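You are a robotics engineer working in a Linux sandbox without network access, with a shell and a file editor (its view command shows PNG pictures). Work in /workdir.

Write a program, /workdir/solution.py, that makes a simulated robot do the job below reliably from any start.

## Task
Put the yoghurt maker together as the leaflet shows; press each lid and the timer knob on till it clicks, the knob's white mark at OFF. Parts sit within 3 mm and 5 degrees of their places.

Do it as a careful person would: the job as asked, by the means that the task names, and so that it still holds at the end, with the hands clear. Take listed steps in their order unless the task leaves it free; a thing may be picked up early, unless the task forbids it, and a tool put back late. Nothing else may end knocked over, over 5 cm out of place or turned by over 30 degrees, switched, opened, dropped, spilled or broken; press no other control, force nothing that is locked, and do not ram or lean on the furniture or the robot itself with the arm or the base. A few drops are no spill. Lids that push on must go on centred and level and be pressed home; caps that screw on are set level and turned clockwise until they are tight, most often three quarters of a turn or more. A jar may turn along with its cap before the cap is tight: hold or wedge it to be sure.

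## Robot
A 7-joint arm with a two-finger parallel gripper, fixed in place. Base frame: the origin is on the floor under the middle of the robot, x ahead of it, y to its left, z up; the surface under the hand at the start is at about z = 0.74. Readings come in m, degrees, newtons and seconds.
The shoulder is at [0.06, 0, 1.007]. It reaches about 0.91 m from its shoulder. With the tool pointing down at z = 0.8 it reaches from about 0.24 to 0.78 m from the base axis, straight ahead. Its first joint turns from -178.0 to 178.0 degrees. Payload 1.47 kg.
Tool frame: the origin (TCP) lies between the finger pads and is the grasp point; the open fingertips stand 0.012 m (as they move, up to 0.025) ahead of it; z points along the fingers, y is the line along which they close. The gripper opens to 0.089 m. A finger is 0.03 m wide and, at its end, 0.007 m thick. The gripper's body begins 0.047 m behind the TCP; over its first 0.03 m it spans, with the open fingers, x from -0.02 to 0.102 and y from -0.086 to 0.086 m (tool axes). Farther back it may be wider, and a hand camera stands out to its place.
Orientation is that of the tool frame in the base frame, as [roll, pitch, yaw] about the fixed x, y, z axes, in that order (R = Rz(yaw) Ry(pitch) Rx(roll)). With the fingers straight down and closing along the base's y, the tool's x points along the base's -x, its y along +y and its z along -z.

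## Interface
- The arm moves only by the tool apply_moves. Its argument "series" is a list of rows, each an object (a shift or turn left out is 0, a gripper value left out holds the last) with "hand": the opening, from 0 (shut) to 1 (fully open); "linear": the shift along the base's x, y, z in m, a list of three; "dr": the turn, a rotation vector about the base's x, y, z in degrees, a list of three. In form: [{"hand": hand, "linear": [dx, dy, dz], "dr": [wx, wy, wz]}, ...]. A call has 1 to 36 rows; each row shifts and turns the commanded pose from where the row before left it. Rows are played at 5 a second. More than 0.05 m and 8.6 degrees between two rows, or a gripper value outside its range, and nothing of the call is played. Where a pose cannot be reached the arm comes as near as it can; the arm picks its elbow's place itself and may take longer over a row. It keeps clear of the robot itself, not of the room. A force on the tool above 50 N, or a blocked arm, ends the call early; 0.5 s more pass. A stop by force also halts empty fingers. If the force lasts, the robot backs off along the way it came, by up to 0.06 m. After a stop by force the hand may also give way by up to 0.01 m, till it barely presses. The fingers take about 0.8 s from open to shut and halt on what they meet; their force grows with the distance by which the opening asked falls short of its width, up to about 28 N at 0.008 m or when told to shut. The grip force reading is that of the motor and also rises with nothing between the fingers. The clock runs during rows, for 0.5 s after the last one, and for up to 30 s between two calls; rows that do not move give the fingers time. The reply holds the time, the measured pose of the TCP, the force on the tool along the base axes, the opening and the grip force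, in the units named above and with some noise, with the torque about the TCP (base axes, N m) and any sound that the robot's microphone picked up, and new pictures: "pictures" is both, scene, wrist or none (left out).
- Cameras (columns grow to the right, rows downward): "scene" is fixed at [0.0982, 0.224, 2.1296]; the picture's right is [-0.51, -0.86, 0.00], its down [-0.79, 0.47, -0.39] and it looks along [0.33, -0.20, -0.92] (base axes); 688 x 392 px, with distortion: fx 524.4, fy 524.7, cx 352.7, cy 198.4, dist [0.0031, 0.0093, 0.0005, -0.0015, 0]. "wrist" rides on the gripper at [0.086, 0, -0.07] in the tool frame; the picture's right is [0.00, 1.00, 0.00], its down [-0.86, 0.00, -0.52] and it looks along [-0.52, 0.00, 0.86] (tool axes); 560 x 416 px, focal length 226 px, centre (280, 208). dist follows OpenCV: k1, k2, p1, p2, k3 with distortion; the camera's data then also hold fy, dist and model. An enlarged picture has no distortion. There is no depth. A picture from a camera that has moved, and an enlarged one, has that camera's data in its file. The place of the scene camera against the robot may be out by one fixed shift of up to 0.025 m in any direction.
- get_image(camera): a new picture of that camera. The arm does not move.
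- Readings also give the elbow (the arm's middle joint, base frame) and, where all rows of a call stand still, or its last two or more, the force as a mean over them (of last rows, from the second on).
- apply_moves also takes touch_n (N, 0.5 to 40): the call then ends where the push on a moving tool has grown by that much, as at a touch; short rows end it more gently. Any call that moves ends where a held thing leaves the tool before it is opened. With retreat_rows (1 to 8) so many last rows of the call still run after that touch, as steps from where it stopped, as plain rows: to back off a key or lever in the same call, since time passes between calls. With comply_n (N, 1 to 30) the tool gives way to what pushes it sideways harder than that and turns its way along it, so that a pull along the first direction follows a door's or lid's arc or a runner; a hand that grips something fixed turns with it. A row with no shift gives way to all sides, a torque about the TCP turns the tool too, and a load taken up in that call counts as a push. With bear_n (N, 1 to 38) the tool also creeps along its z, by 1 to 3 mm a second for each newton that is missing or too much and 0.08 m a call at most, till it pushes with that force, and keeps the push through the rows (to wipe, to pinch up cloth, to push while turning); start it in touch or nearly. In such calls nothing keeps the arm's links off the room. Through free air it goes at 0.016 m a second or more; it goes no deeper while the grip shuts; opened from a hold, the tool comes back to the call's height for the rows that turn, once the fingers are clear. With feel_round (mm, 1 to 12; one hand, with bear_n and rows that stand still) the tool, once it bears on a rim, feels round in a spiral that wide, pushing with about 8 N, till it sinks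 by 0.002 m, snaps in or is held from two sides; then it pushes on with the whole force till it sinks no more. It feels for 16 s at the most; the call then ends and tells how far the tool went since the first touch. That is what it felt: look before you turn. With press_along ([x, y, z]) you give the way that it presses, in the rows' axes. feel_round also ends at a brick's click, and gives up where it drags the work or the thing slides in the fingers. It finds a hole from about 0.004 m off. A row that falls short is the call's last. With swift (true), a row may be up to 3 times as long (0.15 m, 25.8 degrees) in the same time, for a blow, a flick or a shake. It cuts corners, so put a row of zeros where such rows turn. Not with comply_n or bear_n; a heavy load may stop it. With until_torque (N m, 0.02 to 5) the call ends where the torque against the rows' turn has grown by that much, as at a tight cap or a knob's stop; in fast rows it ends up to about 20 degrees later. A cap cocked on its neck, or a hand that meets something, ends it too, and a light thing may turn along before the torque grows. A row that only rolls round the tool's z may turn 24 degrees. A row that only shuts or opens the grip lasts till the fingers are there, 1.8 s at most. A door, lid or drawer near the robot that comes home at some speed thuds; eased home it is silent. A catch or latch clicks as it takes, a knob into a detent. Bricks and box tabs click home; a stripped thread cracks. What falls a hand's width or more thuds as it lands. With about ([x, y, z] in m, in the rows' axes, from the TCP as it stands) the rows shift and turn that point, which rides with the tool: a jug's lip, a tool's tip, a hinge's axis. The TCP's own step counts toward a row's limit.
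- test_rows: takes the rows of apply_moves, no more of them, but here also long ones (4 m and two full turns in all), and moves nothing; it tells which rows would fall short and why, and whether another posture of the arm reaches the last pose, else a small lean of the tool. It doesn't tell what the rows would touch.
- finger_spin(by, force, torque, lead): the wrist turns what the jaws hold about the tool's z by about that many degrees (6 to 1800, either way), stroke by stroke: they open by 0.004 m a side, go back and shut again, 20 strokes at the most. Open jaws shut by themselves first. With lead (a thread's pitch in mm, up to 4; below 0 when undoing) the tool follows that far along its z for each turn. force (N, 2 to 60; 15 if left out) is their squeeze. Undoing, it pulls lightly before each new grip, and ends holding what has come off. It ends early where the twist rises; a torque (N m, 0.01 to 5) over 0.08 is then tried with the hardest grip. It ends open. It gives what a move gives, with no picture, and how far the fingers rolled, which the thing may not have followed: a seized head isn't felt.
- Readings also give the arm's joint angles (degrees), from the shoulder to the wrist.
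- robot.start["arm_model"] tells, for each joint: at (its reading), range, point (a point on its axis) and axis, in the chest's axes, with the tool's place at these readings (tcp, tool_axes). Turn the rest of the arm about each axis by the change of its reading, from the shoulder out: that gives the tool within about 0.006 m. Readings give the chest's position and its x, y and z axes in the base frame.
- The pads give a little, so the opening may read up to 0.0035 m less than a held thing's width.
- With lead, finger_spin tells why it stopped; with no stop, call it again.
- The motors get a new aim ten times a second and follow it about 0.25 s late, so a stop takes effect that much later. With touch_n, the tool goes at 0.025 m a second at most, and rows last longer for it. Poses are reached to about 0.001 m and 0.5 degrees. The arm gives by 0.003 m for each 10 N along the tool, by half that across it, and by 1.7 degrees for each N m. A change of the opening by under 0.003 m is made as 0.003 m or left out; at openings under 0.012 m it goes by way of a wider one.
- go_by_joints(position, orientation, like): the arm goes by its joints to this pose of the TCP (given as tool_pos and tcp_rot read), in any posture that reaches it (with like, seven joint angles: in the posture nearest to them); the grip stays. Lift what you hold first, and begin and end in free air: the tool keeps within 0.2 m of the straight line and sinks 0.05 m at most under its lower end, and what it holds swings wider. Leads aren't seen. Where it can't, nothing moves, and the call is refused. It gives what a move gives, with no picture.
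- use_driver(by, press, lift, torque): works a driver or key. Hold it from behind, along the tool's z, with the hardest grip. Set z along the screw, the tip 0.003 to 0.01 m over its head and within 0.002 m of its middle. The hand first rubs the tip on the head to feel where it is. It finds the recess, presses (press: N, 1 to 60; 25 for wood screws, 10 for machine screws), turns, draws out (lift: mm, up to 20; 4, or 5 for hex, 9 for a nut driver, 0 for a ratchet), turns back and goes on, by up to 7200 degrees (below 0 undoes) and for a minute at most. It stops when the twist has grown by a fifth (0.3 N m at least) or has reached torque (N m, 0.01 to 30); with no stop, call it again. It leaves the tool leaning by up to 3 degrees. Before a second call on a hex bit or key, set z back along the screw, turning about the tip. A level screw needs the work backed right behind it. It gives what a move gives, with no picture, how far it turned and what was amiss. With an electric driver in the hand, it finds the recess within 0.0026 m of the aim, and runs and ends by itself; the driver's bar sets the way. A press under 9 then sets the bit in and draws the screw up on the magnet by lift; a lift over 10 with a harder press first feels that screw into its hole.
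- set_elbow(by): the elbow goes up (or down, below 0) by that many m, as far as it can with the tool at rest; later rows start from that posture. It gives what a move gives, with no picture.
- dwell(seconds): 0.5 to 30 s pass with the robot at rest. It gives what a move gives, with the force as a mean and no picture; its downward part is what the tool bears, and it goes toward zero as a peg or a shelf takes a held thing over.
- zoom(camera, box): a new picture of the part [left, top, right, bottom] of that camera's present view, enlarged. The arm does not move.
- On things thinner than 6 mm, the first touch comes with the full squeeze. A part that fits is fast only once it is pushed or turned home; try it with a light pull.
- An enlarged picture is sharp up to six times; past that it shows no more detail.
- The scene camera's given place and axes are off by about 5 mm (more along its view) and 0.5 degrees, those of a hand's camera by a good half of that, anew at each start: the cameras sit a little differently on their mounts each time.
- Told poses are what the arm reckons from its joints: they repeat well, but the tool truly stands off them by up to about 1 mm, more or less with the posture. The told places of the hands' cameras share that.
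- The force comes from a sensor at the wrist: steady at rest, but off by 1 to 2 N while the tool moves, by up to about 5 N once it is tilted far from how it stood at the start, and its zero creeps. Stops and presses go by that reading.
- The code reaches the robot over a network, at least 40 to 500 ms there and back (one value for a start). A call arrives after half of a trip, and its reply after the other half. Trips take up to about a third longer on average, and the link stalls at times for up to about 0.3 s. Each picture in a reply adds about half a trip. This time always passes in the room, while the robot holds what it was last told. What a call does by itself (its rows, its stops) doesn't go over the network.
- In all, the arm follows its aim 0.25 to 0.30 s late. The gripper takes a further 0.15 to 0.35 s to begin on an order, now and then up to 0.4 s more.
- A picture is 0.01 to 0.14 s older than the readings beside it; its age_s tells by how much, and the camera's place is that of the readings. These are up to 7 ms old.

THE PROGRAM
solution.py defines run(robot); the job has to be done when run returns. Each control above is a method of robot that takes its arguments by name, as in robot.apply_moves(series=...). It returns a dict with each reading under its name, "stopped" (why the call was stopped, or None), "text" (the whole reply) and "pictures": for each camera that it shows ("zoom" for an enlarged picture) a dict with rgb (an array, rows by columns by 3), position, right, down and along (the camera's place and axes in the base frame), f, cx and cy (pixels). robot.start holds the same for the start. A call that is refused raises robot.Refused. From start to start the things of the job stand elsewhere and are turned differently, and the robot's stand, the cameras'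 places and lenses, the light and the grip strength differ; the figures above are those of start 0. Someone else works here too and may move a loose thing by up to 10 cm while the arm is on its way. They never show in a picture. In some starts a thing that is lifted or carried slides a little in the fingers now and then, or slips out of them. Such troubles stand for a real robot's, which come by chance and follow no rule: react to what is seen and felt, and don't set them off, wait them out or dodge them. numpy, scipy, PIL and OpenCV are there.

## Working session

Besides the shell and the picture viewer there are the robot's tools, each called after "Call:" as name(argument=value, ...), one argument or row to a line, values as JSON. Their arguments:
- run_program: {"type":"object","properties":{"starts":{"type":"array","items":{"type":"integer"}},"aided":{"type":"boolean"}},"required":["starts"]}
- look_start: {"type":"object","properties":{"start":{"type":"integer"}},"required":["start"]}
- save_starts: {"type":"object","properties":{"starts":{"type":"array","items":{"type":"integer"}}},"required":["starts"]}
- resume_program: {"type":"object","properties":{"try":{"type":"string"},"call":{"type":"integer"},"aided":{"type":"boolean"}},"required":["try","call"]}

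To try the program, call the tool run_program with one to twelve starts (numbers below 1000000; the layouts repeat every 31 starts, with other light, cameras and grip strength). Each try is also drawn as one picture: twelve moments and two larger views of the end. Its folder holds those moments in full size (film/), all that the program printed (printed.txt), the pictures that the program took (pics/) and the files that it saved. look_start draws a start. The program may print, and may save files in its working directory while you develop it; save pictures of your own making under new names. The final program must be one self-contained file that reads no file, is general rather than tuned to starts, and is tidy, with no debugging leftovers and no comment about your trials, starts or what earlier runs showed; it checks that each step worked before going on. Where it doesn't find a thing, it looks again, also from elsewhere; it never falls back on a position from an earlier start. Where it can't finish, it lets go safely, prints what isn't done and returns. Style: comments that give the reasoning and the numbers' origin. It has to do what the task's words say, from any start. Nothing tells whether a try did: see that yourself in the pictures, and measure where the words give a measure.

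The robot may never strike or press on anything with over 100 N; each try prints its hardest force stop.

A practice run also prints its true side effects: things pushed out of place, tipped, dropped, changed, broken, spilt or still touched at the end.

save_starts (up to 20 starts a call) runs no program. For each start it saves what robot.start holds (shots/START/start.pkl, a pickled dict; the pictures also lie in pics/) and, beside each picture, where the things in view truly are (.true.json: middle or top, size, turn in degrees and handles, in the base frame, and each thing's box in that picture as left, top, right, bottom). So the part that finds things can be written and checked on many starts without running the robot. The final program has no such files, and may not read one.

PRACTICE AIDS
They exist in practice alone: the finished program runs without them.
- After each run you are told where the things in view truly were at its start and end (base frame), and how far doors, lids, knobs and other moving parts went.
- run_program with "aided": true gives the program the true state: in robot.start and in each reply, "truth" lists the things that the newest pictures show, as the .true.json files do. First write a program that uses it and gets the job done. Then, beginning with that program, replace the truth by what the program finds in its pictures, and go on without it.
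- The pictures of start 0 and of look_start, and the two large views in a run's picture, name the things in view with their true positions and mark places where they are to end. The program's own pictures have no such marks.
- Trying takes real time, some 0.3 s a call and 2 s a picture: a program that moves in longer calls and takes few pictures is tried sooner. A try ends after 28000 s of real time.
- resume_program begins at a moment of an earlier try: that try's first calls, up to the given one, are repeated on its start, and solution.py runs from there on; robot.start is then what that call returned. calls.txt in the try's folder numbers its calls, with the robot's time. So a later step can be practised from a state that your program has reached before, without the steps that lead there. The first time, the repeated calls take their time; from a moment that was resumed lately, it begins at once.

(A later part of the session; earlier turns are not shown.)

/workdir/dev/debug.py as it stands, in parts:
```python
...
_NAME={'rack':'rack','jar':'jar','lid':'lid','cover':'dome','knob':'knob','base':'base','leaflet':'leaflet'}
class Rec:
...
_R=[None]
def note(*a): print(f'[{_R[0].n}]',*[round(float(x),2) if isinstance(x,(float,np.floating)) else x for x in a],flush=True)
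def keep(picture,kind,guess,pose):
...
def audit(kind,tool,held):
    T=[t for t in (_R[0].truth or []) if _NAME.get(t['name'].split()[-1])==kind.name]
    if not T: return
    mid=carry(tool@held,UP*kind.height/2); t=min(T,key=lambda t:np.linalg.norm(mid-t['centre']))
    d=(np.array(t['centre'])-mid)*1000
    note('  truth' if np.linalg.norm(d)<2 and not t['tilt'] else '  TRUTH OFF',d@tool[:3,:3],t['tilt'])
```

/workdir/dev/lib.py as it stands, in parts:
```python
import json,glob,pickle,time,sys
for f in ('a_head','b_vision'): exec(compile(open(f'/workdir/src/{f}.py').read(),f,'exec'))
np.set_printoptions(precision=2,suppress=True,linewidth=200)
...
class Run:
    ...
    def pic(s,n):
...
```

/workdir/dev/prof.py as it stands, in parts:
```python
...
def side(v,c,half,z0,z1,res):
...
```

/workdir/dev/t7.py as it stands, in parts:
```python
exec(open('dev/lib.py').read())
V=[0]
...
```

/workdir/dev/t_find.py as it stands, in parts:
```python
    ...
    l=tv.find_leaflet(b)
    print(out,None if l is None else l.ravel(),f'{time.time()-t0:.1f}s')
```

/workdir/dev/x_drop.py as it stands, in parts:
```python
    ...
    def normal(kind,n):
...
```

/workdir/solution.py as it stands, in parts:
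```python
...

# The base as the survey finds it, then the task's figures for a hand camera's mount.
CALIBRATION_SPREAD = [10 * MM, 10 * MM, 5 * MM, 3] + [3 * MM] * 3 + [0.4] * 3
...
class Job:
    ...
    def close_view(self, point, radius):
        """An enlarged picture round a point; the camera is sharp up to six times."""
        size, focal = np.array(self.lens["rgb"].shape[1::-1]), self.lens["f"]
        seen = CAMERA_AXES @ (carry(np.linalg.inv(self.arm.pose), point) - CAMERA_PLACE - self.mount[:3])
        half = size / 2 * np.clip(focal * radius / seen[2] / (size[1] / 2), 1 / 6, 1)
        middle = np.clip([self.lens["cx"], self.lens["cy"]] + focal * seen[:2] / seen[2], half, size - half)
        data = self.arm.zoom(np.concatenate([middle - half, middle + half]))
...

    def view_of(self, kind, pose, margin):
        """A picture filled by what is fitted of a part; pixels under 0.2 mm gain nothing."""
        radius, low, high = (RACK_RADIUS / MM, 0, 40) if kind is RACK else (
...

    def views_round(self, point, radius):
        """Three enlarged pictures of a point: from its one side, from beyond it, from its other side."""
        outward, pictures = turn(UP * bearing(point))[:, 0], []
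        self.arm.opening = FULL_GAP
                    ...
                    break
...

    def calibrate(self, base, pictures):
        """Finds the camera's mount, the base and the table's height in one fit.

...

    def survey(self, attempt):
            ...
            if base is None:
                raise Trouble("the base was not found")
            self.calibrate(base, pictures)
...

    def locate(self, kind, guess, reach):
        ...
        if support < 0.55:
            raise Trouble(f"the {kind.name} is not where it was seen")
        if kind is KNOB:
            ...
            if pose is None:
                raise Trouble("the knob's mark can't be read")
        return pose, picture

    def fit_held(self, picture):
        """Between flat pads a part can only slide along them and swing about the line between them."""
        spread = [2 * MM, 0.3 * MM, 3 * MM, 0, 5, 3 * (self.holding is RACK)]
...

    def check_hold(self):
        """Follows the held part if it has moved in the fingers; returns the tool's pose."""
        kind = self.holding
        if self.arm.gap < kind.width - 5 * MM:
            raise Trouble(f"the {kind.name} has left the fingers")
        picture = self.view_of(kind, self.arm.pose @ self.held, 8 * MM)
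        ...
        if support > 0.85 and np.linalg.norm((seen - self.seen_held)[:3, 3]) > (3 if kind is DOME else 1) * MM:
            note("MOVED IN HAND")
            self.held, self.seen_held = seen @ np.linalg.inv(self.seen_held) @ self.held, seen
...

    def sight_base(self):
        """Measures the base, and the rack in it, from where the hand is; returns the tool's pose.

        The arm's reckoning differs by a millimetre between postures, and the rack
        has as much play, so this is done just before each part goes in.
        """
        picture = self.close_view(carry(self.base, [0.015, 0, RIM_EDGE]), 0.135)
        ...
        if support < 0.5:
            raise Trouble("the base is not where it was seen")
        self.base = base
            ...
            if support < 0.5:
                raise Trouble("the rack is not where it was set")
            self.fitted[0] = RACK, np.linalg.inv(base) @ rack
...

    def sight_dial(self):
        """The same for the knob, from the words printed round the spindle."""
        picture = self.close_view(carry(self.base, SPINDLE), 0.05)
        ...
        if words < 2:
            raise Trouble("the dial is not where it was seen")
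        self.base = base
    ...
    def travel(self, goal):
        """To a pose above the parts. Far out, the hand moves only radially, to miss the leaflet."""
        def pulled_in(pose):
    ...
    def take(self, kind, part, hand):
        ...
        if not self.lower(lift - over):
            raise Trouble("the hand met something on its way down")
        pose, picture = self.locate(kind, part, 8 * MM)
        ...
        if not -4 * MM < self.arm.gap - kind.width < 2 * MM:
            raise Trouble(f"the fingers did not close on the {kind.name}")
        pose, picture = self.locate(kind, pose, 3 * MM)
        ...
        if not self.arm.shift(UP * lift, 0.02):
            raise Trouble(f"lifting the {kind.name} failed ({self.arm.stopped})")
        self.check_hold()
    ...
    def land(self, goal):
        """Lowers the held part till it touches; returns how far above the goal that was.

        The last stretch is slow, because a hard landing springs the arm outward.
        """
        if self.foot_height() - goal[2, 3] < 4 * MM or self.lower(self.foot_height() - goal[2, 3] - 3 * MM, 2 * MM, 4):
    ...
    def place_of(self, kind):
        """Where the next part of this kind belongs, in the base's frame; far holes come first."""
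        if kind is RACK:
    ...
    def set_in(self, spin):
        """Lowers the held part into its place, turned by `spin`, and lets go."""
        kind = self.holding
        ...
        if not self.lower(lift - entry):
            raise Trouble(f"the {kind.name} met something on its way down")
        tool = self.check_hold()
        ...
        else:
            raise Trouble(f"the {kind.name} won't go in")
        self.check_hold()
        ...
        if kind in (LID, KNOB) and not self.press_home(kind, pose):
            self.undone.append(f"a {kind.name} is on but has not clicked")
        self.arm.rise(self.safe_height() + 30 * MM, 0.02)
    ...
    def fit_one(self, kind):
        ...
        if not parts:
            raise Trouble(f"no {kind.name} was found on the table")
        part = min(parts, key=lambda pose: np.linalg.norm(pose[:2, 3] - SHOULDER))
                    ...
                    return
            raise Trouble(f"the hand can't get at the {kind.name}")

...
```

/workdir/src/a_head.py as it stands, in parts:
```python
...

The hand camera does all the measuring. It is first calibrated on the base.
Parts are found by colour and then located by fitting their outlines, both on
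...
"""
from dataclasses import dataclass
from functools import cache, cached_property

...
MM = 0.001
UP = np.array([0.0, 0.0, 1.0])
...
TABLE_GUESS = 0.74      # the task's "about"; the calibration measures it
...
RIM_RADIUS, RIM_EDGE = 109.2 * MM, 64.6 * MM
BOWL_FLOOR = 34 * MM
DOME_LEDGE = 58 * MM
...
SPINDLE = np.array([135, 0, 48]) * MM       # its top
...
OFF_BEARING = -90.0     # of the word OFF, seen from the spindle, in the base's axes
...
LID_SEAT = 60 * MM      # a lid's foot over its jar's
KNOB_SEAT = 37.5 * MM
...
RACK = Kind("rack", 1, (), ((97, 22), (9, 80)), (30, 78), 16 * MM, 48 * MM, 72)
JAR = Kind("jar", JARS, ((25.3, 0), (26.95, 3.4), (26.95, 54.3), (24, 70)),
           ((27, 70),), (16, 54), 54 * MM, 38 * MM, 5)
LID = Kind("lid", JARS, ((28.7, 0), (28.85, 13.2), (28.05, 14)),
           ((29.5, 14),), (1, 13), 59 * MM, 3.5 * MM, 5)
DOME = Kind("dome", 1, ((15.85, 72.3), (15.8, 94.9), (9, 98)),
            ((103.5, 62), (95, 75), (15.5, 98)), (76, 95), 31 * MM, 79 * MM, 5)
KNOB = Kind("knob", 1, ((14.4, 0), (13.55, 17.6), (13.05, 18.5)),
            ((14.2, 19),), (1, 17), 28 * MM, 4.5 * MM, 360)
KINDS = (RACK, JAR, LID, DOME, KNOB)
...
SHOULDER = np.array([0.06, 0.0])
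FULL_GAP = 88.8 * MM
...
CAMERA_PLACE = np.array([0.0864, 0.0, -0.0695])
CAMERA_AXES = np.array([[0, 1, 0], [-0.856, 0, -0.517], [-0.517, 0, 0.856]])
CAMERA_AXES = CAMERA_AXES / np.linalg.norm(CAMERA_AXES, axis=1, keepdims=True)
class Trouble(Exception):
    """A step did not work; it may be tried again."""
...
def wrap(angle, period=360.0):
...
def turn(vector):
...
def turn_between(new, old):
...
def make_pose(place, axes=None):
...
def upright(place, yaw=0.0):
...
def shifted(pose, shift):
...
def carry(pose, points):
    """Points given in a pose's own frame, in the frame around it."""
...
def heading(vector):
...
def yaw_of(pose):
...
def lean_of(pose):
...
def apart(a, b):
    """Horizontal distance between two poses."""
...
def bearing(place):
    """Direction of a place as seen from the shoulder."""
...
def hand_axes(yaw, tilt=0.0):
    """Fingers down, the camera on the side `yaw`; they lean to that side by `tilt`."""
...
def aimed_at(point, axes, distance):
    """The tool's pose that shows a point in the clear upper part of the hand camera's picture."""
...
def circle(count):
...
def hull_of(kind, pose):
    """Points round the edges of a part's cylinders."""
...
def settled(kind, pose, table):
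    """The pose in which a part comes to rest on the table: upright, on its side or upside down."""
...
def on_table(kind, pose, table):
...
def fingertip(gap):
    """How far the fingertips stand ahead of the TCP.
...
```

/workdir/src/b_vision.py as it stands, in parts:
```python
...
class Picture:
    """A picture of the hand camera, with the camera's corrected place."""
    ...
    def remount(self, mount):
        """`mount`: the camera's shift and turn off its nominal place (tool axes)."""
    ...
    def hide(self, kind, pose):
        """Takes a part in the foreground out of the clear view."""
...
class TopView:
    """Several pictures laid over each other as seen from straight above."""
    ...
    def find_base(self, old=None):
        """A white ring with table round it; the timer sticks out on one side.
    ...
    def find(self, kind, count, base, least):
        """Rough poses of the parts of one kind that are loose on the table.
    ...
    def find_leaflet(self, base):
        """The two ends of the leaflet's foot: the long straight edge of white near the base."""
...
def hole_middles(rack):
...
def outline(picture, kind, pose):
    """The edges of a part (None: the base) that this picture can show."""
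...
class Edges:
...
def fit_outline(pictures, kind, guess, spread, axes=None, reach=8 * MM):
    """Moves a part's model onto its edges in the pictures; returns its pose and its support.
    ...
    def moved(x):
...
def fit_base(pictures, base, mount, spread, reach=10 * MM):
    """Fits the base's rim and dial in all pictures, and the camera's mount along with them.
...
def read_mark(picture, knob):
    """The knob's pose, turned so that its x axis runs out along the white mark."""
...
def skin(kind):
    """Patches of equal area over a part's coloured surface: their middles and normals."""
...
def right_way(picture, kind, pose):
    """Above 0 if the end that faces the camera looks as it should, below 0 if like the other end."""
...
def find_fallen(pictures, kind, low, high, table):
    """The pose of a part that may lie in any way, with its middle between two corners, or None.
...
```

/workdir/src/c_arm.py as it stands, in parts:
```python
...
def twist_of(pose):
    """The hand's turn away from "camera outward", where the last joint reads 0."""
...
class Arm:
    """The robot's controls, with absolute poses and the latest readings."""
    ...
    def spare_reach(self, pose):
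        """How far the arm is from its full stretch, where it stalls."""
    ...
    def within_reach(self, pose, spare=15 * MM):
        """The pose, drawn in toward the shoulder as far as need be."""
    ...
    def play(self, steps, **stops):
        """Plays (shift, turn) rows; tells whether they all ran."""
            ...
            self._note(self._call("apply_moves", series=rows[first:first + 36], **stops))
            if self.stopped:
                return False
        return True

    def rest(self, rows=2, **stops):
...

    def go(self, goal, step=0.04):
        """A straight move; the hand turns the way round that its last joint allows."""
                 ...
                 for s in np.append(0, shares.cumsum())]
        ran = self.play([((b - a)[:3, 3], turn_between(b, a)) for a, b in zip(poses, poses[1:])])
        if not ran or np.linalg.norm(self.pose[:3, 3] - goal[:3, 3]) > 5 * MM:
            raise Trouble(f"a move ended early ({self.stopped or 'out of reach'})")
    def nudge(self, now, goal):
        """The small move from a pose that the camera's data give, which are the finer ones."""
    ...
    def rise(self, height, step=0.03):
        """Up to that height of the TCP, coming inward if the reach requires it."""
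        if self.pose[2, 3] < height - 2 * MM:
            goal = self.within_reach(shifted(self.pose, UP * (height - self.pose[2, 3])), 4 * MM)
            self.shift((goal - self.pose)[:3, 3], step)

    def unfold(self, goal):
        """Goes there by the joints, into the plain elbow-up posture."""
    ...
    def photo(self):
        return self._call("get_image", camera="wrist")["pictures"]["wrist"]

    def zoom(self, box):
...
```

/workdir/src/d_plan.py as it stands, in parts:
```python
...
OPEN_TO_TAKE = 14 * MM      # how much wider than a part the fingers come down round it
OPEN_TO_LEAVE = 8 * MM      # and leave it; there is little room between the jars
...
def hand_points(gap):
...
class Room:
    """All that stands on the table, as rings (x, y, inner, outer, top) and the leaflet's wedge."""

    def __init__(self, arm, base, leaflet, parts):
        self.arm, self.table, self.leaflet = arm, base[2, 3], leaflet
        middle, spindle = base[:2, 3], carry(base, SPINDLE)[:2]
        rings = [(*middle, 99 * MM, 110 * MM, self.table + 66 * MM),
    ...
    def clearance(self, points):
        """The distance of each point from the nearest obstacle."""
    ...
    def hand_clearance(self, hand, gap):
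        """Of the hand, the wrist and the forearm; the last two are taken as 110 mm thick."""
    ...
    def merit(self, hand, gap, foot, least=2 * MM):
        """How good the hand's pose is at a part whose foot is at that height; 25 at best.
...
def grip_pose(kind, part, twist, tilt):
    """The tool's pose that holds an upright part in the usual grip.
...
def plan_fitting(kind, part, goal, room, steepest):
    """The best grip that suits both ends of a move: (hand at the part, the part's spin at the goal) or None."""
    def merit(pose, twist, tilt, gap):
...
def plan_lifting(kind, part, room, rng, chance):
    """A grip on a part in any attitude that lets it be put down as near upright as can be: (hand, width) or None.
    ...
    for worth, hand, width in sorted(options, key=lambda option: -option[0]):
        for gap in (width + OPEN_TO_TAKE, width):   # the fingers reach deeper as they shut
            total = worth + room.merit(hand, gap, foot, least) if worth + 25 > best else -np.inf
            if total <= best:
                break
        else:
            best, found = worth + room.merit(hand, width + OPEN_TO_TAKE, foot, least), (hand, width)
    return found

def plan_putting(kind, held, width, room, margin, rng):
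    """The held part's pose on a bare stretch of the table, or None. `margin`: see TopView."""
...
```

```bash
cd /workdir && python3 - <<'E'
def sub(f,pairs):
    s=open(f).read()
    for a,b in pairs:
        assert s.count(a)==1,(f,a,s.count(a))
        s=s.replace(a,b)
    open(f,'w').write(s)
sub('src/d_plan.py',[
('''        for gap in (width + OPEN_TO_TAKE, width):   # the fingers reach deeper as they shut
            total = worth + room.merit(hand, gap, foot, least) if worth + 25 > best else -np.inf
            if total <= best:
                break
        else:
            best, found = worth + room.merit(hand, width + OPEN_TO_TAKE, foot, least), (hand, width)
''','''        if worth + 25 < best:
            break
        total = worth + room.merit(hand, width + OPEN_TO_TAKE, foot, least)
        if total > best and room.hand_clearance(hand, width) > least:   # the fingers reach deeper as they shut
            best, found = total, (hand, width)
'''),
('''    def __init__(self, arm, base, leaflet, parts):
        self.arm, self.table, self.leaflet = arm, base[2, 3], leaflet
''','''    def __init__(self, arm, table, base, leaflet, parts):
        self.arm, self.table, self.leaflet = arm, table, leaflet
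'''),
])
sub('src/c_arm.py',[
('''        if self.pose[2, 3] < height - 2 * MM:
            goal = self.within_reach(shifted(self.pose, UP * (height - self.pose[2, 3])), 4 * MM)
            self.shift((goal - self.pose)[:3, 3], step)
''','''        way = height - self.pose[2, 3]
        if way > 2 * MM:
            spare = min(self.spare_reach(self.pose), 5 * MM) - MM
            self.follow([self.within_reach(shifted(self.pose, UP * z), spare)
                         for z in np.linspace(0, way, int(way / step) + 2)])
'''),
('''        ran = self.play([((b - a)[:3, 3], turn_between(b, a)) for a, b in zip(poses, poses[1:])])
        if not ran or np''','''        if not self.follow(poses) or np'''),
('''    def go(self, goal, step=0.04):''','''    def follow(self, poses):
        return self.play([((b - a)[:3, 3], turn_between(b, a)) for a, b in zip(poses, poses[1:])])

    def go(self, goal, step=0.04):'''),
('''            if self.stopped:
                return False
''','''            if "left the tool" in str(self.stopped):
                raise Trouble("the part slipped out of the fingers")
            if self.stopped:
                return False
'''),
])
E
cat > src/e_job.py <<'E'
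# ------------------------------------------------------------------ the job

# The base as the survey finds it, then the task's figures for a hand camera's mount.
CALIBRATION_SPREAD = [10 * MM, 10 * MM, 5 * MM, 3] + [3 * MM] * 3 + [0.4] * 3
# Where the survey looks from: (x, y, height over the table, twist, tilt).
SURVEYS = ([(0.47, -0.32, 0.38, 0, 22), (0.50, 0.0, 0.38, 0, 22), (0.47, 0.32, 0.38, 0, 22)],
           [(0.50, -0.42, 0.33, -70, 10), (0.40, -0.15, 0.36, 0, 12), (0.62, 0.0, 0.33, 0, 20),
            (0.40, 0.15, 0.36, 0, 12), (0.50, 0.42, 0.33, 70, 10)])
# Per part, in mm over its seat: where it pauses for the last look (clear of what
# it could catch on), and how far short of the seat a touch still means "in".
ENTRY = {RACK: (25, 8), JAR: (32, 10), LID: (18, 4), DOME: (20, 4), KNOB: (20, 4)}
# Lids and jars have no room for a steep hand; the knob goes on beside the dome.
STEEPEST = {RACK: 60, JAR: 20, LID: 20, DOME: 60, KNOB: 40}
PRESS_LIMIT = 46.0      # push fits take up to 45 N; the robot stops at 50
MOST_ROUNDS = 20        # moves and retries for one part; turning one over takes three


class Job:
    def __init__(self, robot):
        self.arm = Arm(robot)
        self.lens = robot.start["pictures"]["wrist"]
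        self.rng = np.random.default_rng(0)
        self.mount = np.zeros(6)
        self.table = TABLE_GUESS
        self.table_colour = None
        self.base = None
        self.base_lost = True
        self.leaflet = None
        self.top_view = None
        self.loose = []         # (kind, pose) of what is not in place, the next to be handled first
        self.fitted = []        # (kind, pose in the base's frame) of what is in place
        self.holding = None     # the kind of part in the fingers,
        self.width = None       # its width between them,
        self.held = None        # its pose in the tool's frame,
        self.seen_held = None   # and that pose as the last free fit gave it
        self.failures = 0       # since the last part went in
        self.undone = []

    def count(self, kind):
        return sum(other is kind for other, _ in self.fitted)

    def parts(self, without=None):
        return ([(kind, pose) for kind, pose in self.loose if pose is not without]
                + [(kind, self.base @ pose) for kind, pose in self.fitted])

    def room(self, without=None):
        return Room(self.arm, self.table, self.base, self.leaflet, self.parts(without))

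    def safe_height(self):
        return self.room().safe_height

    def place_of(self, kind):
        """Where the next part of this kind belongs, in the base's frame; far holes come first."""
        if kind is RACK:
            return upright(UP * BOWL_FLOOR)
        if kind is DOME:
            return upright(UP * DOME_LEDGE)
        if kind is KNOB:
            return upright([SPINDLE[0], 0, KNOB_SEAT], OFF_BEARING)
        hole = hole_middles(self.fitted[0][1])[(2, 3, 1, 4, 0)[self.count(kind)]]
        return upright(hole + UP * LID_SEAT * (kind is LID))

    # -------------------------------------------------------------- taking pictures

    def wide_view(self):
        return Picture(self.arm.photo(), self.mount, self.arm.gap, self.table_colour)

    def close_view(self, point, radius):
        """An enlarged picture round a point; the camera is sharp up to six times."""
        size, focal = np.array(self.lens["rgb"].shape[1::-1]), self.lens["f"]
        seen = CAMERA_AXES @ (carry(np.linalg.inv(self.arm.pose), point) - CAMERA_PLACE - self.mount[:3])
        half = size / 2 * np.clip(focal * radius / seen[2] / (size[1] / 2), 1 / 6, 1)
        middle = np.clip([self.lens["cx"], self.lens["cy"]] + focal * seen[:2] / seen[2], half, size - half)
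        data = self.arm.zoom(np.concatenate([middle - half, middle + half]))
        return Picture(data, self.mount, self.arm.gap, self.table_colour)

    def view_of(self, kind, pose, margin):
        """A picture filled by what is fitted of a part; pixels under 0.2 mm gain nothing."""
        size = np.linalg.norm(skin(kind)[0] - kind.middle, axis=1).max()
        return self.close_view(carry(pose, kind.middle), max(1.25 * size + margin, 42 * MM))

    def views_round(self, point, radius):
        """Three enlarged pictures of a point: from its one side, from beyond it, from its other side."""
        outward, room, pictures = turn(UP * bearing(point))[:, 0], self.room(), []
        self.arm.opening = FULL_GAP
        for roll, least in ((-25, 15), (0, -5), (25, 15)):
            for tilt in range(least, 61, 5):
                pose = aimed_at(point, turn(outward * roll) @ hand_axes(bearing(point), tilt), 0.3)
                pose[2, 3] = max(pose[2, 3], room.safe_height + 50 * MM)
                near = self.arm.within_reach(pose)
                if apart(near, pose) < 20 * MM and room.hand_clearance(near, FULL_GAP) > 20 * MM:
                    break
            self.travel(near)
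            pictures.append(self.close_view(point, radius))
        return pictures

    # -------------------------------------------------------------- finding things

    def calibrate(self, base, pictures):
        """Finds the camera's mount, the base and the table's height in one fit; tells whether it held.

        Turning the hand shows the mount's sideways error, tilting it the error
        along the fingers, and the survey's wide steps its roll.
        """
        rim, views = carry(base, [0.025, 0, RIM_EDGE]), list(pictures)
        for twist, tilt in ((125, -5), (55, 22), (-55, -5), (-125, 5)):
            self.arm.go(self.arm.within_reach(aimed_at(rim, hand_axes(bearing(rim) + twist, tilt), 0.27)))
            views += [self.close_view(rim, 0.15), self.close_view(carry(base, SPINDLE), 0.05)]
        base, mount, support, words = fit_base(views, base, self.mount, CALIBRATION_SPREAD)
        note("calibrate", base[:3, 3] / MM, yaw_of(base), mount[:3] / MM, mount[3:], support, words)
        if support > 0.5 and words >= 8:
            self.base, self.mount, self.table, self.base_lost = base, mount, base[2, 3], False
        for picture in pictures:
            picture.remount(self.mount)

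    def survey(self, kind):
        """Looks for all loose parts, and for the base if need be.

        Each second failure changes where it looks from and which part comes
        first, and makes it take fainter signs of the kind that is wanted.
        """
        attempt = self.failures // 2
        poses = [make_pose([x, y, self.table + height], hand_axes(bearing(np.array([x, y])) + twist, tilt))
                 for x, y, height, twist, tilt in SURVEYS[attempt % len(SURVEYS)]]
        if self.arm.pose[1, 3] > 0:
            poses.reverse()
        self.arm.rise(self.table + 0.34)
        self.arm.unfold(poses[0])
        self.arm.opening = FULL_GAP
        pictures = []
        for pose in poses:
            self.arm.go(pose)
            pictures.append(self.wide_view())
        if self.base is None:
            self.table_colour = np.median([p.table_colour for p in pictures], axis=0)
        if self.base_lost:
            base = TopView(pictures, self.table).find_base(self.base)
            if base is not None:
                self.calibrate(base, pictures)
            if self.base is None:
                raise Trouble("the base was not found")
            self.base_lost = False
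        self.top_view = TopView(pictures, self.table)
        self.leaflet = self.top_view.find_leaflet(self.base)
        self.loose = []
        for other in KINDS:
            parts = self.top_view.find(other, other.count - self.count(other), self.base,
                                       0.15 if attempt and other is kind else 0.3)
            parts.sort(key=lambda pose: np.linalg.norm(pose[:2, 3] - SHOULDER))
            self.loose += [(other, parts[(k + attempt) % len(parts)]) for k in range(len(parts))]
        note("survey", [k.name for k, _ in self.loose])
        # What has fallen on or into the base doesn't show in the view from above, and is in the way.
        if sum(other is kind for other, _ in self.parts()) < kind.count or attempt % 2:
            stray = self.look_round(kind, carry(self.base, [0.02, 0, 0.06]), 0.16)
            if stray is not None:
                self.loose.insert(0, (kind, stray))

    def look_round(self, kind, point, reach, part=None):
        """Seeks a part in any attitude near a point. All others of its kind are masked."""
        pictures = self.views_round(point, reach + kind.radius * (kind is not DOME))
        for other, pose in self.parts(part):
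            for picture in pictures if other is kind else ():
                picture.hide(kind, pose)
        low, high = point - reach, point + reach
        low[2], high[2] = self.table + 5 * MM, np.clip(high[2] - self.table, 0.12, 0.18) + self.table
        pose = find_fallen(pictures, kind, low, high, self.table)
        audit_part(kind, pose)
        return pose

    def locate(self, kind, guess, reach, least=0.55):
        """The exact pose of a part that rests on the table near the guess, and the picture of it."""
        picture = self.view_of(kind, guess, reach)
        turns = kind is RACK or 45 < lean_of(guess) < 135
        pose, support = fit_outline([picture], kind, guess, [reach, reach, 0, 0, 0, 5 * turns], reach=reach)
        note("locate", kind.name, (pose - guess)[:3, 3] / MM, support)
        keep(picture, kind, guess, pose)
        if support < least:
            raise Trouble(f"the {kind.name} is not where it was seen")
        if kind is KNOB and lean_of(pose) < 45:
            pose = read_mark(picture, pose)
            if pose is None:
                raise Trouble("the knob's mark can't be read")
        return pose, picture

    def examine(self, kind, part):
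        """Brings a loose part's pose up to date: at a glance if it is as expected, else from all round."""
        middle = carry(part, kind.middle)
        if on_table(kind, part, self.table):
            above = upright([middle[0], middle[1], self.safe_height()])
            for tilt in range(0, 61, 5):
                hover = grip_pose(kind, above, 0, tilt)
                if self.arm.spare_reach(hover) > 12 * MM:
                    break
            self.arm.opening = FULL_GAP
            self.travel(self.arm.within_reach(hover))
            with suppress(Trouble):
                pose, picture = self.locate(kind, part, 15 * MM, least=0.8)
                if right_way(picture, kind, pose) >= 0:
                    part[:] = pose
                    return
        pose = self.look_round(kind, middle, 50 * MM, part)
        if pose is None:
            raise Trouble(f"the {kind.name} is not where it was seen")
        part[:] = self.locate(kind, pose, 4 * MM)[0] if kind is KNOB and self.stands(kind, pose) else pose

    def stands(self, kind, part):
        return lean_of(part) < 45 and on_table(kind, part, self.table)

    def fit_held(self, picture):
        """Between flat pads a part can only slide along them and swing about the line between them."""
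        spread = [2 * MM, 0.3 * MM, 3 * MM, 0, 5, 3 * (self.holding is RACK)]
        pose, support = fit_outline([picture], self.holding, picture.tool @ self.seen_held,
                                    spread, picture.tool[:3, :3])
        keep(picture, self.holding, picture.tool @ self.seen_held, pose)
        return np.linalg.inv(picture.tool) @ pose, support

    def check_hold(self):
        """Follows the held part if it has moved in the fingers; returns the tool's pose."""
        kind = self.holding
        if self.arm.gap < self.width - 5 * MM:
            raise Trouble(f"the {kind.name} has left the fingers")
        picture = self.view_of(kind, self.arm.pose @ self.held, 8 * MM)
        seen, support = self.fit_held(picture)
        change = seen @ np.linalg.inv(self.seen_held)
        shift = np.linalg.norm(carry(seen, UP * kind.tips) - carry(self.seen_held, UP * kind.tips))
        note("hold", kind.name, shift / MM, turn_between(seen, self.seen_held), support, self.arm.gap / MM)
        # Less than this is the fit's own scatter.
        if support > 0.8 and (shift > MM or np.linalg.norm(turn_between(change, np.eye(3))) > 3):
            note("MOVED IN HAND", (seen - self.seen_held)[:3, 3] / MM)
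            self.held, self.seen_held = change @ self.held, seen
        if kind is KNOB and self.held[2, 2] < -0.7:     # sliding across the pads rolls it
            marked = read_mark(picture, picture.tool @ self.held)
            if marked is not None:
                note("mark", turn_between(np.linalg.inv(picture.tool) @ marked, self.held))
                self.held = np.linalg.inv(picture.tool) @ marked
        audit(kind, picture.tool, self.held)
        return picture.tool

    def sight_base(self):
        """Measures the base, and the rack in it, from where the hand is; returns the tool's pose.

        The arm's reckoning differs by a millimetre between postures, and the rack
        has as much play, so this is done just before each part goes in.
        """
        picture = self.close_view(carry(self.base, [0.015, 0, RIM_EDGE]), 0.135)
        if self.holding in (RACK, LID):
            picture.hide(self.holding, picture.tool @ self.held)
        for kind, pose in self.fitted:
            if kind is LID:
                picture.hide(kind, self.base @ pose)
        if self.holding is RACK and len(outline(picture, None, self.base)[0]) < 30:
            return picture.tool
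        base, support = fit_outline([picture], None, self.base, [4 * MM, 4 * MM, 1 * MM, 0, 0, 0])
        note("base", (base - self.base)[:3, 3] / MM, support)
        keep(picture, None, self.base, base)
        if support < 0.5:
            self.base_lost = True
            raise Trouble("the base is not where it was seen")
        self.base = base
        if self.holding in (JAR, LID):
            guess = base @ self.fitted[0][1]
            rack, support = fit_outline([picture], RACK, guess, [2 * MM, 2 * MM, 0.5 * MM, 0, 0, 2], reach=3 * MM)
            note("rack", (rack - guess)[:3, 3] / MM, wrap(yaw_of(rack) - yaw_of(guess)), support)
            if support < 0.5:
                raise Trouble("the rack is not where it was set")
            self.fitted[0] = RACK, np.linalg.inv(base) @ rack
        return picture.tool

    def sight_dial(self):
        """The same for the knob, from the words printed round the spindle."""
        picture = self.close_view(carry(self.base, SPINDLE), 0.05)
        picture.hide(KNOB, picture.tool @ self.held)
        base, _, _, words = fit_base([picture], self.base, self.mount,
                                     [4 * MM, 4 * MM, 0.3 * MM, 1] + [0] * 6, 6 * MM)
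        note("dial", (carry(base, SPINDLE) - carry(self.base, SPINDLE)) / MM, yaw_of(base) - yaw_of(self.base), words)
        if words < 2:
            self.base_lost = True
            raise Trouble("the dial is not where it was seen")
        self.base = base
        return picture.tool

    # -------------------------------------------------------------- handling

    def travel(self, goal):
        """To a pose above the parts. Far out, the hand moves only radially, to miss the leaflet."""
        def pulled_in(pose):
            way = np.append(pose[:2, 3] - SHOULDER, 0)
            return shifted(pose, way * min(0, 0.62 / np.linalg.norm(way) - 1))

        if apart(self.arm.pose, goal) > 0.1:
            for far in (self.arm.pose, goal):
                if apart(far, pulled_in(far)) > 0.08:
                    self.arm.go(pulled_in(far))
        self.arm.go(goal)

    def lower(self, distance, step=5 * MM, force=5, way=UP):
        """Down till a touch; tells whether the way was free. The force's noise is 1 to 2 N."""
        return self.arm.shift(-way * distance, step, touch_n=force)

    def take(self, kind, part, hand, width):
        """Picks a part up. One that stands is measured again on the way down, in case it has been moved."""
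        def look(pose, reach):
            if not self.stands(kind, part):
                return pose, None
            pose, picture = self.locate(kind, pose, reach)
            return pose, picture

        grip, heights = np.linalg.inv(part) @ hand, hull_of(kind, part)[:, 2]
        lift = self.safe_height() - heights.min()
        over = heights.max() + 12 * MM - carry(hand, hand_points(width))[:, 2].min()
        way = (UP - hand[2, 1] * hand[:3, 1]) / (1 - hand[2, 1] ** 2)     # upward along the pads
        stands, pose = self.stands(kind, part), part
        self.arm.opening = width + OPEN_TO_TAKE
        self.travel(shifted(hand, way * over + UP * (lift - over)))
        if not self.lower(lift - over):
            raise Trouble("the hand met something on its way down")
        if stands:
            pose, picture = self.locate(kind, pose, 8 * MM)
            self.arm.nudge(picture.tool, shifted(pose @ grip, UP * over))
        if not self.lower(over, way=way):
            if self.arm.pose[2, 3] > hand[2, 3] + 4 * MM:
                raise Trouble(f"the fingers met something at the {kind.name}")
            self.arm.shift(UP * 2 * MM)
        self.arm.grip(width - 10 * MM)          # the full force comes at 8 mm
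        if not -4 * MM < self.arm.gap - width < 2 * MM:
            raise Trouble(f"the fingers did not close on the {kind.name}")
        self.held = self.seen_held = np.linalg.inv(self.arm.pose) @ pose
        self.held[1, 3] = np.linalg.inv(grip)[1, 3]     # the pads have centred it
        if stands:
            pose, picture = self.locate(kind, pose, 4 * MM)
            self.held = self.seen_held = np.linalg.inv(picture.tool) @ pose
        self.holding, self.width = kind, width
        if stands:
            self.seen_held = self.fit_held(picture)[0]
        note("held", (self.held - np.linalg.inv(grip))[:3, 3] / MM, self.arm.gap / MM)
        self.loose = [(other, p) for other, p in self.loose if p is not part]
        if not self.arm.shift(UP * lift, 0.02):
            raise Trouble(f"lifting the {kind.name} failed ({self.arm.stopped})")
        self.check_hold()

    def hand_for(self, goal, height=0.0):
        return shifted(goal @ np.linalg.inv(self.held), UP * height)

    def land(self, goal):
        """Lowers the held part till it touches; returns how far above the goal that was.

        The last stretch is slow, because a hard landing springs the arm outward.
        """
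        def height():
            return (self.arm.pose @ self.held - goal)[2, 3]

        if height() < 4 * MM or self.lower(height() - 3 * MM, 2 * MM, 4):
            self.lower(8 * MM, 0.7 * MM, 3)
        return height()

    def let_go(self):
        self.holding = None
        self.arm.grip(self.width + OPEN_TO_LEAVE)

    def set_down(self):
        """Puts the held part on a bare stretch of the table, upright if the grip allows."""
        kind, lift = self.holding, self.safe_height() - self.table
        goal = plan_putting(kind, self.held, self.width, self.room(), self.top_view.margin, self.rng)
        if goal is None:
            raise Trouble(f"there is no place to put the {kind.name} down")
        note("PUT", kind.name, goal[:2, 3], lean_of(goal), 180 - lean_of(self.hand_for(goal)), twist_of(self.hand_for(goal)))
        self.travel(self.hand_for(goal, lift))
        self.arm.nudge(self.check_hold(), self.hand_for(goal, lift))
        if not self.lower(lift - 25 * MM) or self.land(goal) > 10 * MM:
            raise Trouble(f"the {kind.name} met something before it reached the table")
        note("put", (self.arm.pose @ self.held - goal)[:3, 3] / MM, self.arm.force)
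        self.let_go()
        self.loose.insert(0, (kind, settled(kind, goal, self.table)))
        self.arm.shift(UP * lift, 0.02)

    def set_in(self, spin):
        """Lowers the held part into its place, turned by `spin`, and lets go."""
        kind = self.holding
        entry, tolerance = np.array(ENTRY[kind]) * MM
        sight = self.sight_dial if kind is KNOB else self.sight_base

        def goal():
            return self.base @ self.place_of(kind) @ spin

        lift = self.safe_height() - goal()[2, 3]
        self.travel(self.hand_for(goal(), lift))
        tool = self.check_hold()
        self.arm.nudge(tool if kind is RACK else sight(), self.hand_for(goal(), lift))   # a rack hides the rim
        if not self.lower(lift - entry):
            raise Trouble(f"the {kind.name} met something on its way down")
        tool = self.check_hold()
        self.arm.nudge(tool if kind is DOME else sight(), self.hand_for(goal(), entry))  # so does a low dome
        middle = self.arm.pose[:3, 3]
        # The fits have about 1 mm of play; if it catches on the edge, try round about.
        for offset in np.vstack([np.zeros(3), 1.3 * MM * circle(4), 2.6 * MM * circle(7)]):
            if offset.any():
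                self.arm.shift(UP * 4 * MM)
                self.arm.shift((middle + offset - self.arm.pose[:3, 3]) * [1, 1, 0])
            short = self.land(goal())
            note("touch", offset / MM, (self.arm.pose @ self.held - goal())[:3, 3] / MM, self.arm.force)
            if short < tolerance:
                break
        else:
            raise Trouble(f"the {kind.name} won't go in")
        self.let_go()

    def press_home(self, kind, pose):
        """Presses till it clicks; with the shut fingertips, since a held part would slide in the fingers first."""
        top, yaw, room = carry(pose, UP * kind.height), yaw_of(self.arm.pose), self.room()
        for tilt in range(0, STEEPEST[kind] + 1, 5):
            axes = hand_axes(yaw, tilt)
            hand = make_pose(top - axes @ [-13 * MM * (tilt > 0), 0, fingertip(0)], axes)
            above = shifted(hand, UP * 15 * MM)
            if self.arm.spare_reach(above) > 6 * MM and room.hand_clearance(hand, 0) > 2 * MM:
                break
        self.arm.rise(above[2, 3] + 3 * MM, 0.015)
        self.arm.grip(0.0)
        self.arm.go(above)
        clicks, pushed = self.arm.clicks, np.zeros(3)
        self.lower(20 * MM, 2 * MM)
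        note("tips", tilt, (self.arm.pose - hand)[:3, 3] / MM)
        while self.arm.clicks == clicks and self.arm.force[2] < PRESS_LIMIT and pushed[2] > -0.04:
            # The arm bends outward under load and would drag the work along, so
            # each step also yields to the sideways force.
            step = self.arm.force * [0.3 * MM, 0.3 * MM, 0] - UP * 2 * MM
            if not self.arm.shift(step, 1.2 * MM):
                break
            pushed += step
        note("press", (self.arm.pose - hand)[:3, 3] / MM, self.arm.force, self.arm.clicks - clicks)
        self.arm.shift(-pushed, 4 * MM)
        return self.arm.clicks > clicks

    def free_hand(self):
        """Backs away upward, and puts whatever is still held on the table."""
        self.arm.rest()
        if self.holding and self.arm.gap > self.width - 5 * MM:
            foot = hull_of(self.holding, self.arm.pose @ self.held)[:, 2].min()
            self.arm.rise(self.arm.pose[2, 3] + self.safe_height() - foot, 0.02)
            self.check_hold()
            self.set_down()
            return
        self.holding = None
        if self.arm.gap > self.arm.opening + 2 * MM:    # something else is between the fingers
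            self.arm.grip(self.arm.gap + OPEN_TO_LEAVE)
        if self.base is not None:
            self.arm.rise(self.safe_height() + 30 * MM, 0.02)

    # -------------------------------------------------------------- the steps

    def move_aside(self, kind, part):
        """Takes an awkward or fallen part to where it is easier to take; tells whether it could be gripped."""
        plan = plan_lifting(kind, part, self.room(part), self.rng, chance=2.0 * self.failures)
        if plan:
            note("ASIDE", kind.name, part[:3, 3], lean_of(part), "tilt", 180 - lean_of(plan[0]), "twist", twist_of(plan[0]), plan[1])
            self.take(kind, part, *plan)
            self.set_down()
        return plan is not None

    def make_way(self, kind, part):
        """Moves a part that can't go straight into its place, or else one of its neighbours."""
        neighbours = sorted(((other, pose) for other, pose in self.loose if pose is not part),
                            key=lambda neighbour: apart(neighbour[1], part) - neighbour[0].radius)
        if self.move_aside(kind, part):
            return
        for other, pose in neighbours[:3]:
            self.examine(other, pose)
            if self.move_aside(other, pose):
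                return
        raise Trouble(f"the hand can't get at the {kind.name}")

    def advance(self, kind):
        """Fits the next loose part of this kind, or does one move that leads to that."""
        part = next((pose for other, pose in self.loose if other is kind), None)
        if part is None:
            raise Trouble(f"no {kind.name} was found")
        self.examine(kind, part)
        goal = self.base @ self.place_of(kind)
        miss = np.linalg.norm(carry(part, kind.middle) - carry(goal, kind.middle))
        if kind in (JAR, LID, DOME) and miss < 4 * MM and lean_of(part) < 10:
            note("ADOPTED")
            # It has slipped into its place by itself, and is round, so its turn doesn't matter.
            self.loose = [(other, pose) for other, pose in self.loose if pose is not part]
        else:
            plan = self.stands(kind, part) and plan_fitting(kind, part, goal, self.room(part), STEEPEST[kind])
            if not plan:
                self.make_way(kind, part)
                return
            note("PLAN", kind.name, part[:2, 3], 180 - lean_of(plan[0]), twist_of(plan[0]))
            self.take(kind, part, plan[0], kind.width)
            self.set_in(plan[1])
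        goal = self.base @ self.place_of(kind)
        if kind in (LID, KNOB) and not (self.press_home(kind, goal) or self.press_home(kind, goal)):
            self.undone.append(f"a {kind.name} is on but has not clicked")
        self.fitted.append((kind, self.place_of(kind)))
        self.failures = 0
        self.arm.rise(self.safe_height() + 30 * MM, 0.02)

    def fit_all(self, kind):
        """One step of the leaflet; tells whether it is done. After any trouble all is looked at anew."""
        fresh, rounds = False, 0
        while self.count(kind) < kind.count and rounds < MOST_ROUNDS:
            before = self.count(kind)
            try:
                if not fresh:
                    self.free_hand()
                    self.survey(kind)
                fresh = True
                self.advance(kind)
            except Trouble as why:
                print(f"Looking again: {why}.")
                fresh, self.failures = False, self.failures + 1
            rounds = 0 if self.count(kind) > before else rounds + 1
        return self.count(kind) == kind.count

    def check_mark(self):
        """The last look. The knob is not turned afterwards, since that would set the timer."""
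        goal = self.base @ self.place_of(KNOB)
        self.arm.grip(FULL_GAP)
        picture = self.view_of(KNOB, goal, 5 * MM)
        knob = read_mark(picture, fit_outline([picture], KNOB, goal, [2 * MM, 2 * MM, 0, 0, 0, 0], reach=3 * MM)[0])
        note("final mark", None if knob is None else wrap(yaw_of(knob) - yaw_of(goal)))
        if knob is None or abs(wrap(yaw_of(knob) - yaw_of(goal))) > 5:
            self.undone.append("the knob's mark is not seen at OFF")

    def withdraw(self):
        """Leaves the hand empty and well clear of everything."""
        for _ in range(3):
            with suppress(Trouble):
                self.free_hand()
        with suppress(Trouble):
            if self.holding:    # no place was found for it, so it goes down where it is
                self.lower(self.arm.pose[2, 3] - self.table)
                self.let_go()
            self.arm.rise(self.table + 0.3)


def run(robot):
    job = Job(robot)
    if all(job.fit_all(kind) for kind in KINDS):
        with suppress(Trouble):
            job.check_mark()
    job.withdraw()
    job.undone += [f"{kind.count - job.count(kind)} x {kind.name} not in place"
                   for kind in KINDS if job.count(kind) < kind.count]
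    print("Not done: " + "; ".join(job.undone) + "." if job.undone else "The yoghurt maker is put together.")
E
python3 - <<'E'
def sub(f,pairs):
    s=open(f).read()
    for a,b in pairs:
        assert s.count(a)==1,(f,a,s.count(a))
        s=s.replace(a,b)
    open(f,'w').write(s)
sub('/workdir/src/a_head.py',[('from dataclasses import dataclass\n','from contextlib import suppress\nfrom dataclasses import dataclass\n')])
sub('/workdir/src/e_job.py',[('''        def look(pose, reach):
            if not self.stands(kind, part):
                return pose, None
            pose, picture = self.locate(kind, pose, reach)
            return pose, picture

''',''),
('''        self.held = self.seen_held = np.linalg.inv(self.arm.pose) @ pose
        self.held[1, 3] = np.linalg.inv(grip)[1, 3]     # the pads have centred it
        if stands:
            pose, picture = self.locate(kind, pose, 4 * MM)
            self.held = self.seen_held = np.linalg.inv(picture.tool) @ pose
        self.holding, self.width = kind, width
        if stands:
            self.seen_held = self.fit_held(picture)[0]
''','''        if stands:      # with the table's height known, this look is more exact than any in the air
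            pose, picture = self.locate(kind, pose, 4 * MM)
            grip = np.linalg.inv(pose) @ picture.tool
        self.holding, self.width = kind, width
        self.held = self.seen_held = np.linalg.inv(grip)
        if stands:
            self.seen_held = self.fit_held(picture)[0]
'''),
('''        note("held", (self.held - np.linalg.inv(grip))[:3, 3] / MM, self.arm.gap / MM)''','''        note("held", (self.held - np.linalg.inv(hand) @ part)[:3, 3] / MM, self.arm.gap / MM)'''),
('in one fit; tells whether it held.','in one fit.'),
])
E
cat >> dev/debug.py <<'E'
def audit_part(kind,pose):
    T=[t for t in (_R[0].truth or []) if _NAME.get(t['name'].split()[-1])==kind.name]
    if pose is None or not T: note('FOUND',kind.name,None if pose is None else (carry(pose,kind.middle)*1000,round(lean_of(pose)))); return
    mid=carry(pose,UP*kind.height/2); t=min(T,key=lambda t:np.linalg.norm(mid-t['centre']))
    note('FOUND',kind.name,mid*1000,'lean',lean_of(pose),'err',(np.array(t['centre'])-mid)*1000,'true tilt',t['tilt'])
_run=run; _Job=Job; _J=[None]
class Job(_Job):
    def __init__(s,r): super().__init__(r); _J[0]=s
def run(robot):
    import sys
    sys.stdout=open('out.txt','w',buffering=1)
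    robot=Rec(robot); _R[:]=[robot,open('keep.pkl','wb')]
    try: _run(robot)
    finally:
        j=_J[0]; _pk.dump((j.base,j.mount,j.table_colour),open('cal.pkl','wb')); sys.stdout.flush()
E
sed -i "s/note('  truth' if np.linalg.norm(d)<2 and not t\['tilt'\] else '  TRUTH OFF',d@tool\[:3,:3\],t\['tilt'\])/note('  truth' if np.linalg.norm(d)<2 and abs(t['tilt']-lean_of(tool@held))<2.5 else '  TRUTH OFF',d@tool[:3,:3],t['tilt'],round(lean_of(tool@held)))/" dev/debug.py; dev/build.sh debug; grep -n "TRUTH OFF" dev/debug.py
```

```text
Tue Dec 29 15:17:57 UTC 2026
34:    note('  truth' if np.linalg.norm(d)<2 and abs(t['tilt']-lean_of(tool@held))<2.5 else '  TRUTH OFF',d@tool[:3,:3],t['tilt'],round(lean_of(tool@held)))
```

```bash
cd /workdir && cat > dev/t8.py <<'E'
exec(open('dev/lib.py').read())
for f in ('c_arm','d_plan','e_job'): exec(compile(open(f'/workdir/src/{f}.py').read(),f,'exec'))
def note(*a): pass
class FR: pass
def world(run,g):
    r=Run(run); fr=FR(); fr.start=r.R[0][2]; arm=Arm(fr)
    tv=TopView([r.pic(i) for i in (g,g+2,g+4)],r.base[2,3]); lf=tv.find_leaflet(r.base)
    parts=[(k,p) for k in KINDS for p in tv.find(k,k.count,r.base,0.3)]
    return r,arm,tv,lf,parts
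rng=np.random.default_rng(int(sys.argv[1]))
for run in sys.argv[2:]:
    r,arm,tv,lf,parts=world(run,3); table=r.base[2,3]
    for kind,lean in ((JAR,90),(JAR,90),(JAR,90),(JAR,180),(LID,180),(LID,180),(LID,90),(KNOB,90),(KNOB,180),(JAR,0),(RACK,0),(DOME,0)):
        others=[(k,p) for k,p in parts if KINDS.index(k)>=KINDS.index(kind)]
        me=[p for k,p in others if k is kind][rng.integers(sum(k is kind for k,_ in others))]; others=[(k,p) for k,p in others if p is not me]
        room=Room(arm,table,r.base,lf,others)
        for _ in range(100):
            pl=me[:3,3]+np.append(rng.normal(size=2)*0.06,0)
            if room.clearance(pl[None])[0]>kind.radius+0.005+(0.012 if kind is JAR else 0): break
        part=settled(kind,make_pose(pl,turn(UP*rng.uniform(0,360))@turn([0,lean,0])),table)
        out=f'{run} {kind.name} {lean} R={np.linalg.norm(pl[:2]-SHOULDER):.2f} dir={wrap(heading(part[:,2])-bearing(pl)):.0f}:'
        t0=time.time()
        for stage in range(4):
            plan=plan_lifting(kind,part,room,rng,0)
            if not plan: out+=' NOPLAN'; break
            hand,w=plan; held=np.linalg.inv(hand)@part
            goal=plan_putting(kind,held,w,room,tv.margin,rng)
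            st=lambda h:f'{np.degrees(np.arcsin(h[2,0])):.0f}/{twist_of(h):.0f}'
            if goal is None: out+=' NOPUT'; break
            out+=f' [{st(hand)} w{w*1000:.0f} -> {st(goal@np.linalg.inv(held))} R={np.linalg.norm(goal[:2,3]-SHOULDER):.2f} lean {lean_of(goal):.0f}]'
            part=settled(kind,goal,table)
            if lean_of(part)<1: break
        print(out,f'{time.time()-t0:.1f}s')
E
python3 dev/t8.py 0 010_start1 010_start9
```

```text
010_start1 jar 90 R=0.47 dir=39: [0/37 w54 -> -0/0 R=0.51 lean 90] [-28/0 w54 -> 62/0 R=0.58 lean 0] 1.3s
010_start1 jar 90 R=0.60 dir=-153: [0/28 w54 -> 0/0 R=0.62 lean 90] [64/0 w54 -> -26/0 R=0.56 lean 0] 1.2s
010_start1 jar 90 R=0.60 dir=-2: [0/-2 w54 -> 0/0 R=0.50 lean 90] [-28/-0 w54 -> 62/-0 R=0.57 lean 0] 1.3s
010_start1 jar 180 R=0.56 dir=42: [-28/21 w54 -> 62/0 R=0.51 lean 90] [-28/0 w54 -> 62/0 R=0.54 lean 0] 1.8s
010_start1 lid 180 R=0.41 dir=-96: [-28/-78 w59 -> 62/0 R=0.53 lean 90] [-28/0 w59 -> 62/0 R=0.58 lean 0] 1.4s
010_start1 lid 180 R=0.51 dir=-39: [-28/35 w59 -> 62/-0 R=0.54 lean 90] [-28/0 w59 -> 62/0 R=0.52 lean 0] 1.4s
010_start1 lid 90 R=0.28 dir=-167: [0/-77 w14 -> 0/0 R=0.54 lean 90] [-28/-88 w59 -> 62/0 R=0.48 lean 0] 1.2s
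010_start1 knob 90 R=0.41 dir=-7: [0/87 w19 -> 0/0 R=0.47 lean 90] [-28/-88 w28 -> 62/0 R=0.48 lean 0] 0.9s
010_start1 knob 180 R=0.32 dir=91: [-28/-43 w28 -> 62/0 R=0.55 lean 90] [-28/0 w28 -> 62/0 R=0.47 lean 0] 0.9s
010_start1 jar 0 R=0.34 dir=11: [0/4 w54 -> 0/0 R=0.60 lean 0] 1.0s
010_start1 rack 0 R=0.82 dir=25: [32/2 w16 -> 32/0 R=0.54 lean 0] 0.9s
010_start1 dome 0 R=0.69 dir=-26: [8/-2 w31 -> 8/0 R=0.52 lean 0] 0.6sTraceback (most recent call last):
  File "/workdir/dev/t8.py", line 12, in <module>
    r,arm,tv,lf,parts=world(run,3); table=r.base[2,3]
                      ~~~~~^^^^^^^
  File "/workdir/dev/t8.py", line 7, in world
    tv=TopView([r.pic(i) for i in (g,g+2,g+4)],r.base[2,3]); lf=tv.find_leaflet(r.base)
                ~~~~~^^^
  File "<string>", line 46, in pic
IndexError: list index out of range
```

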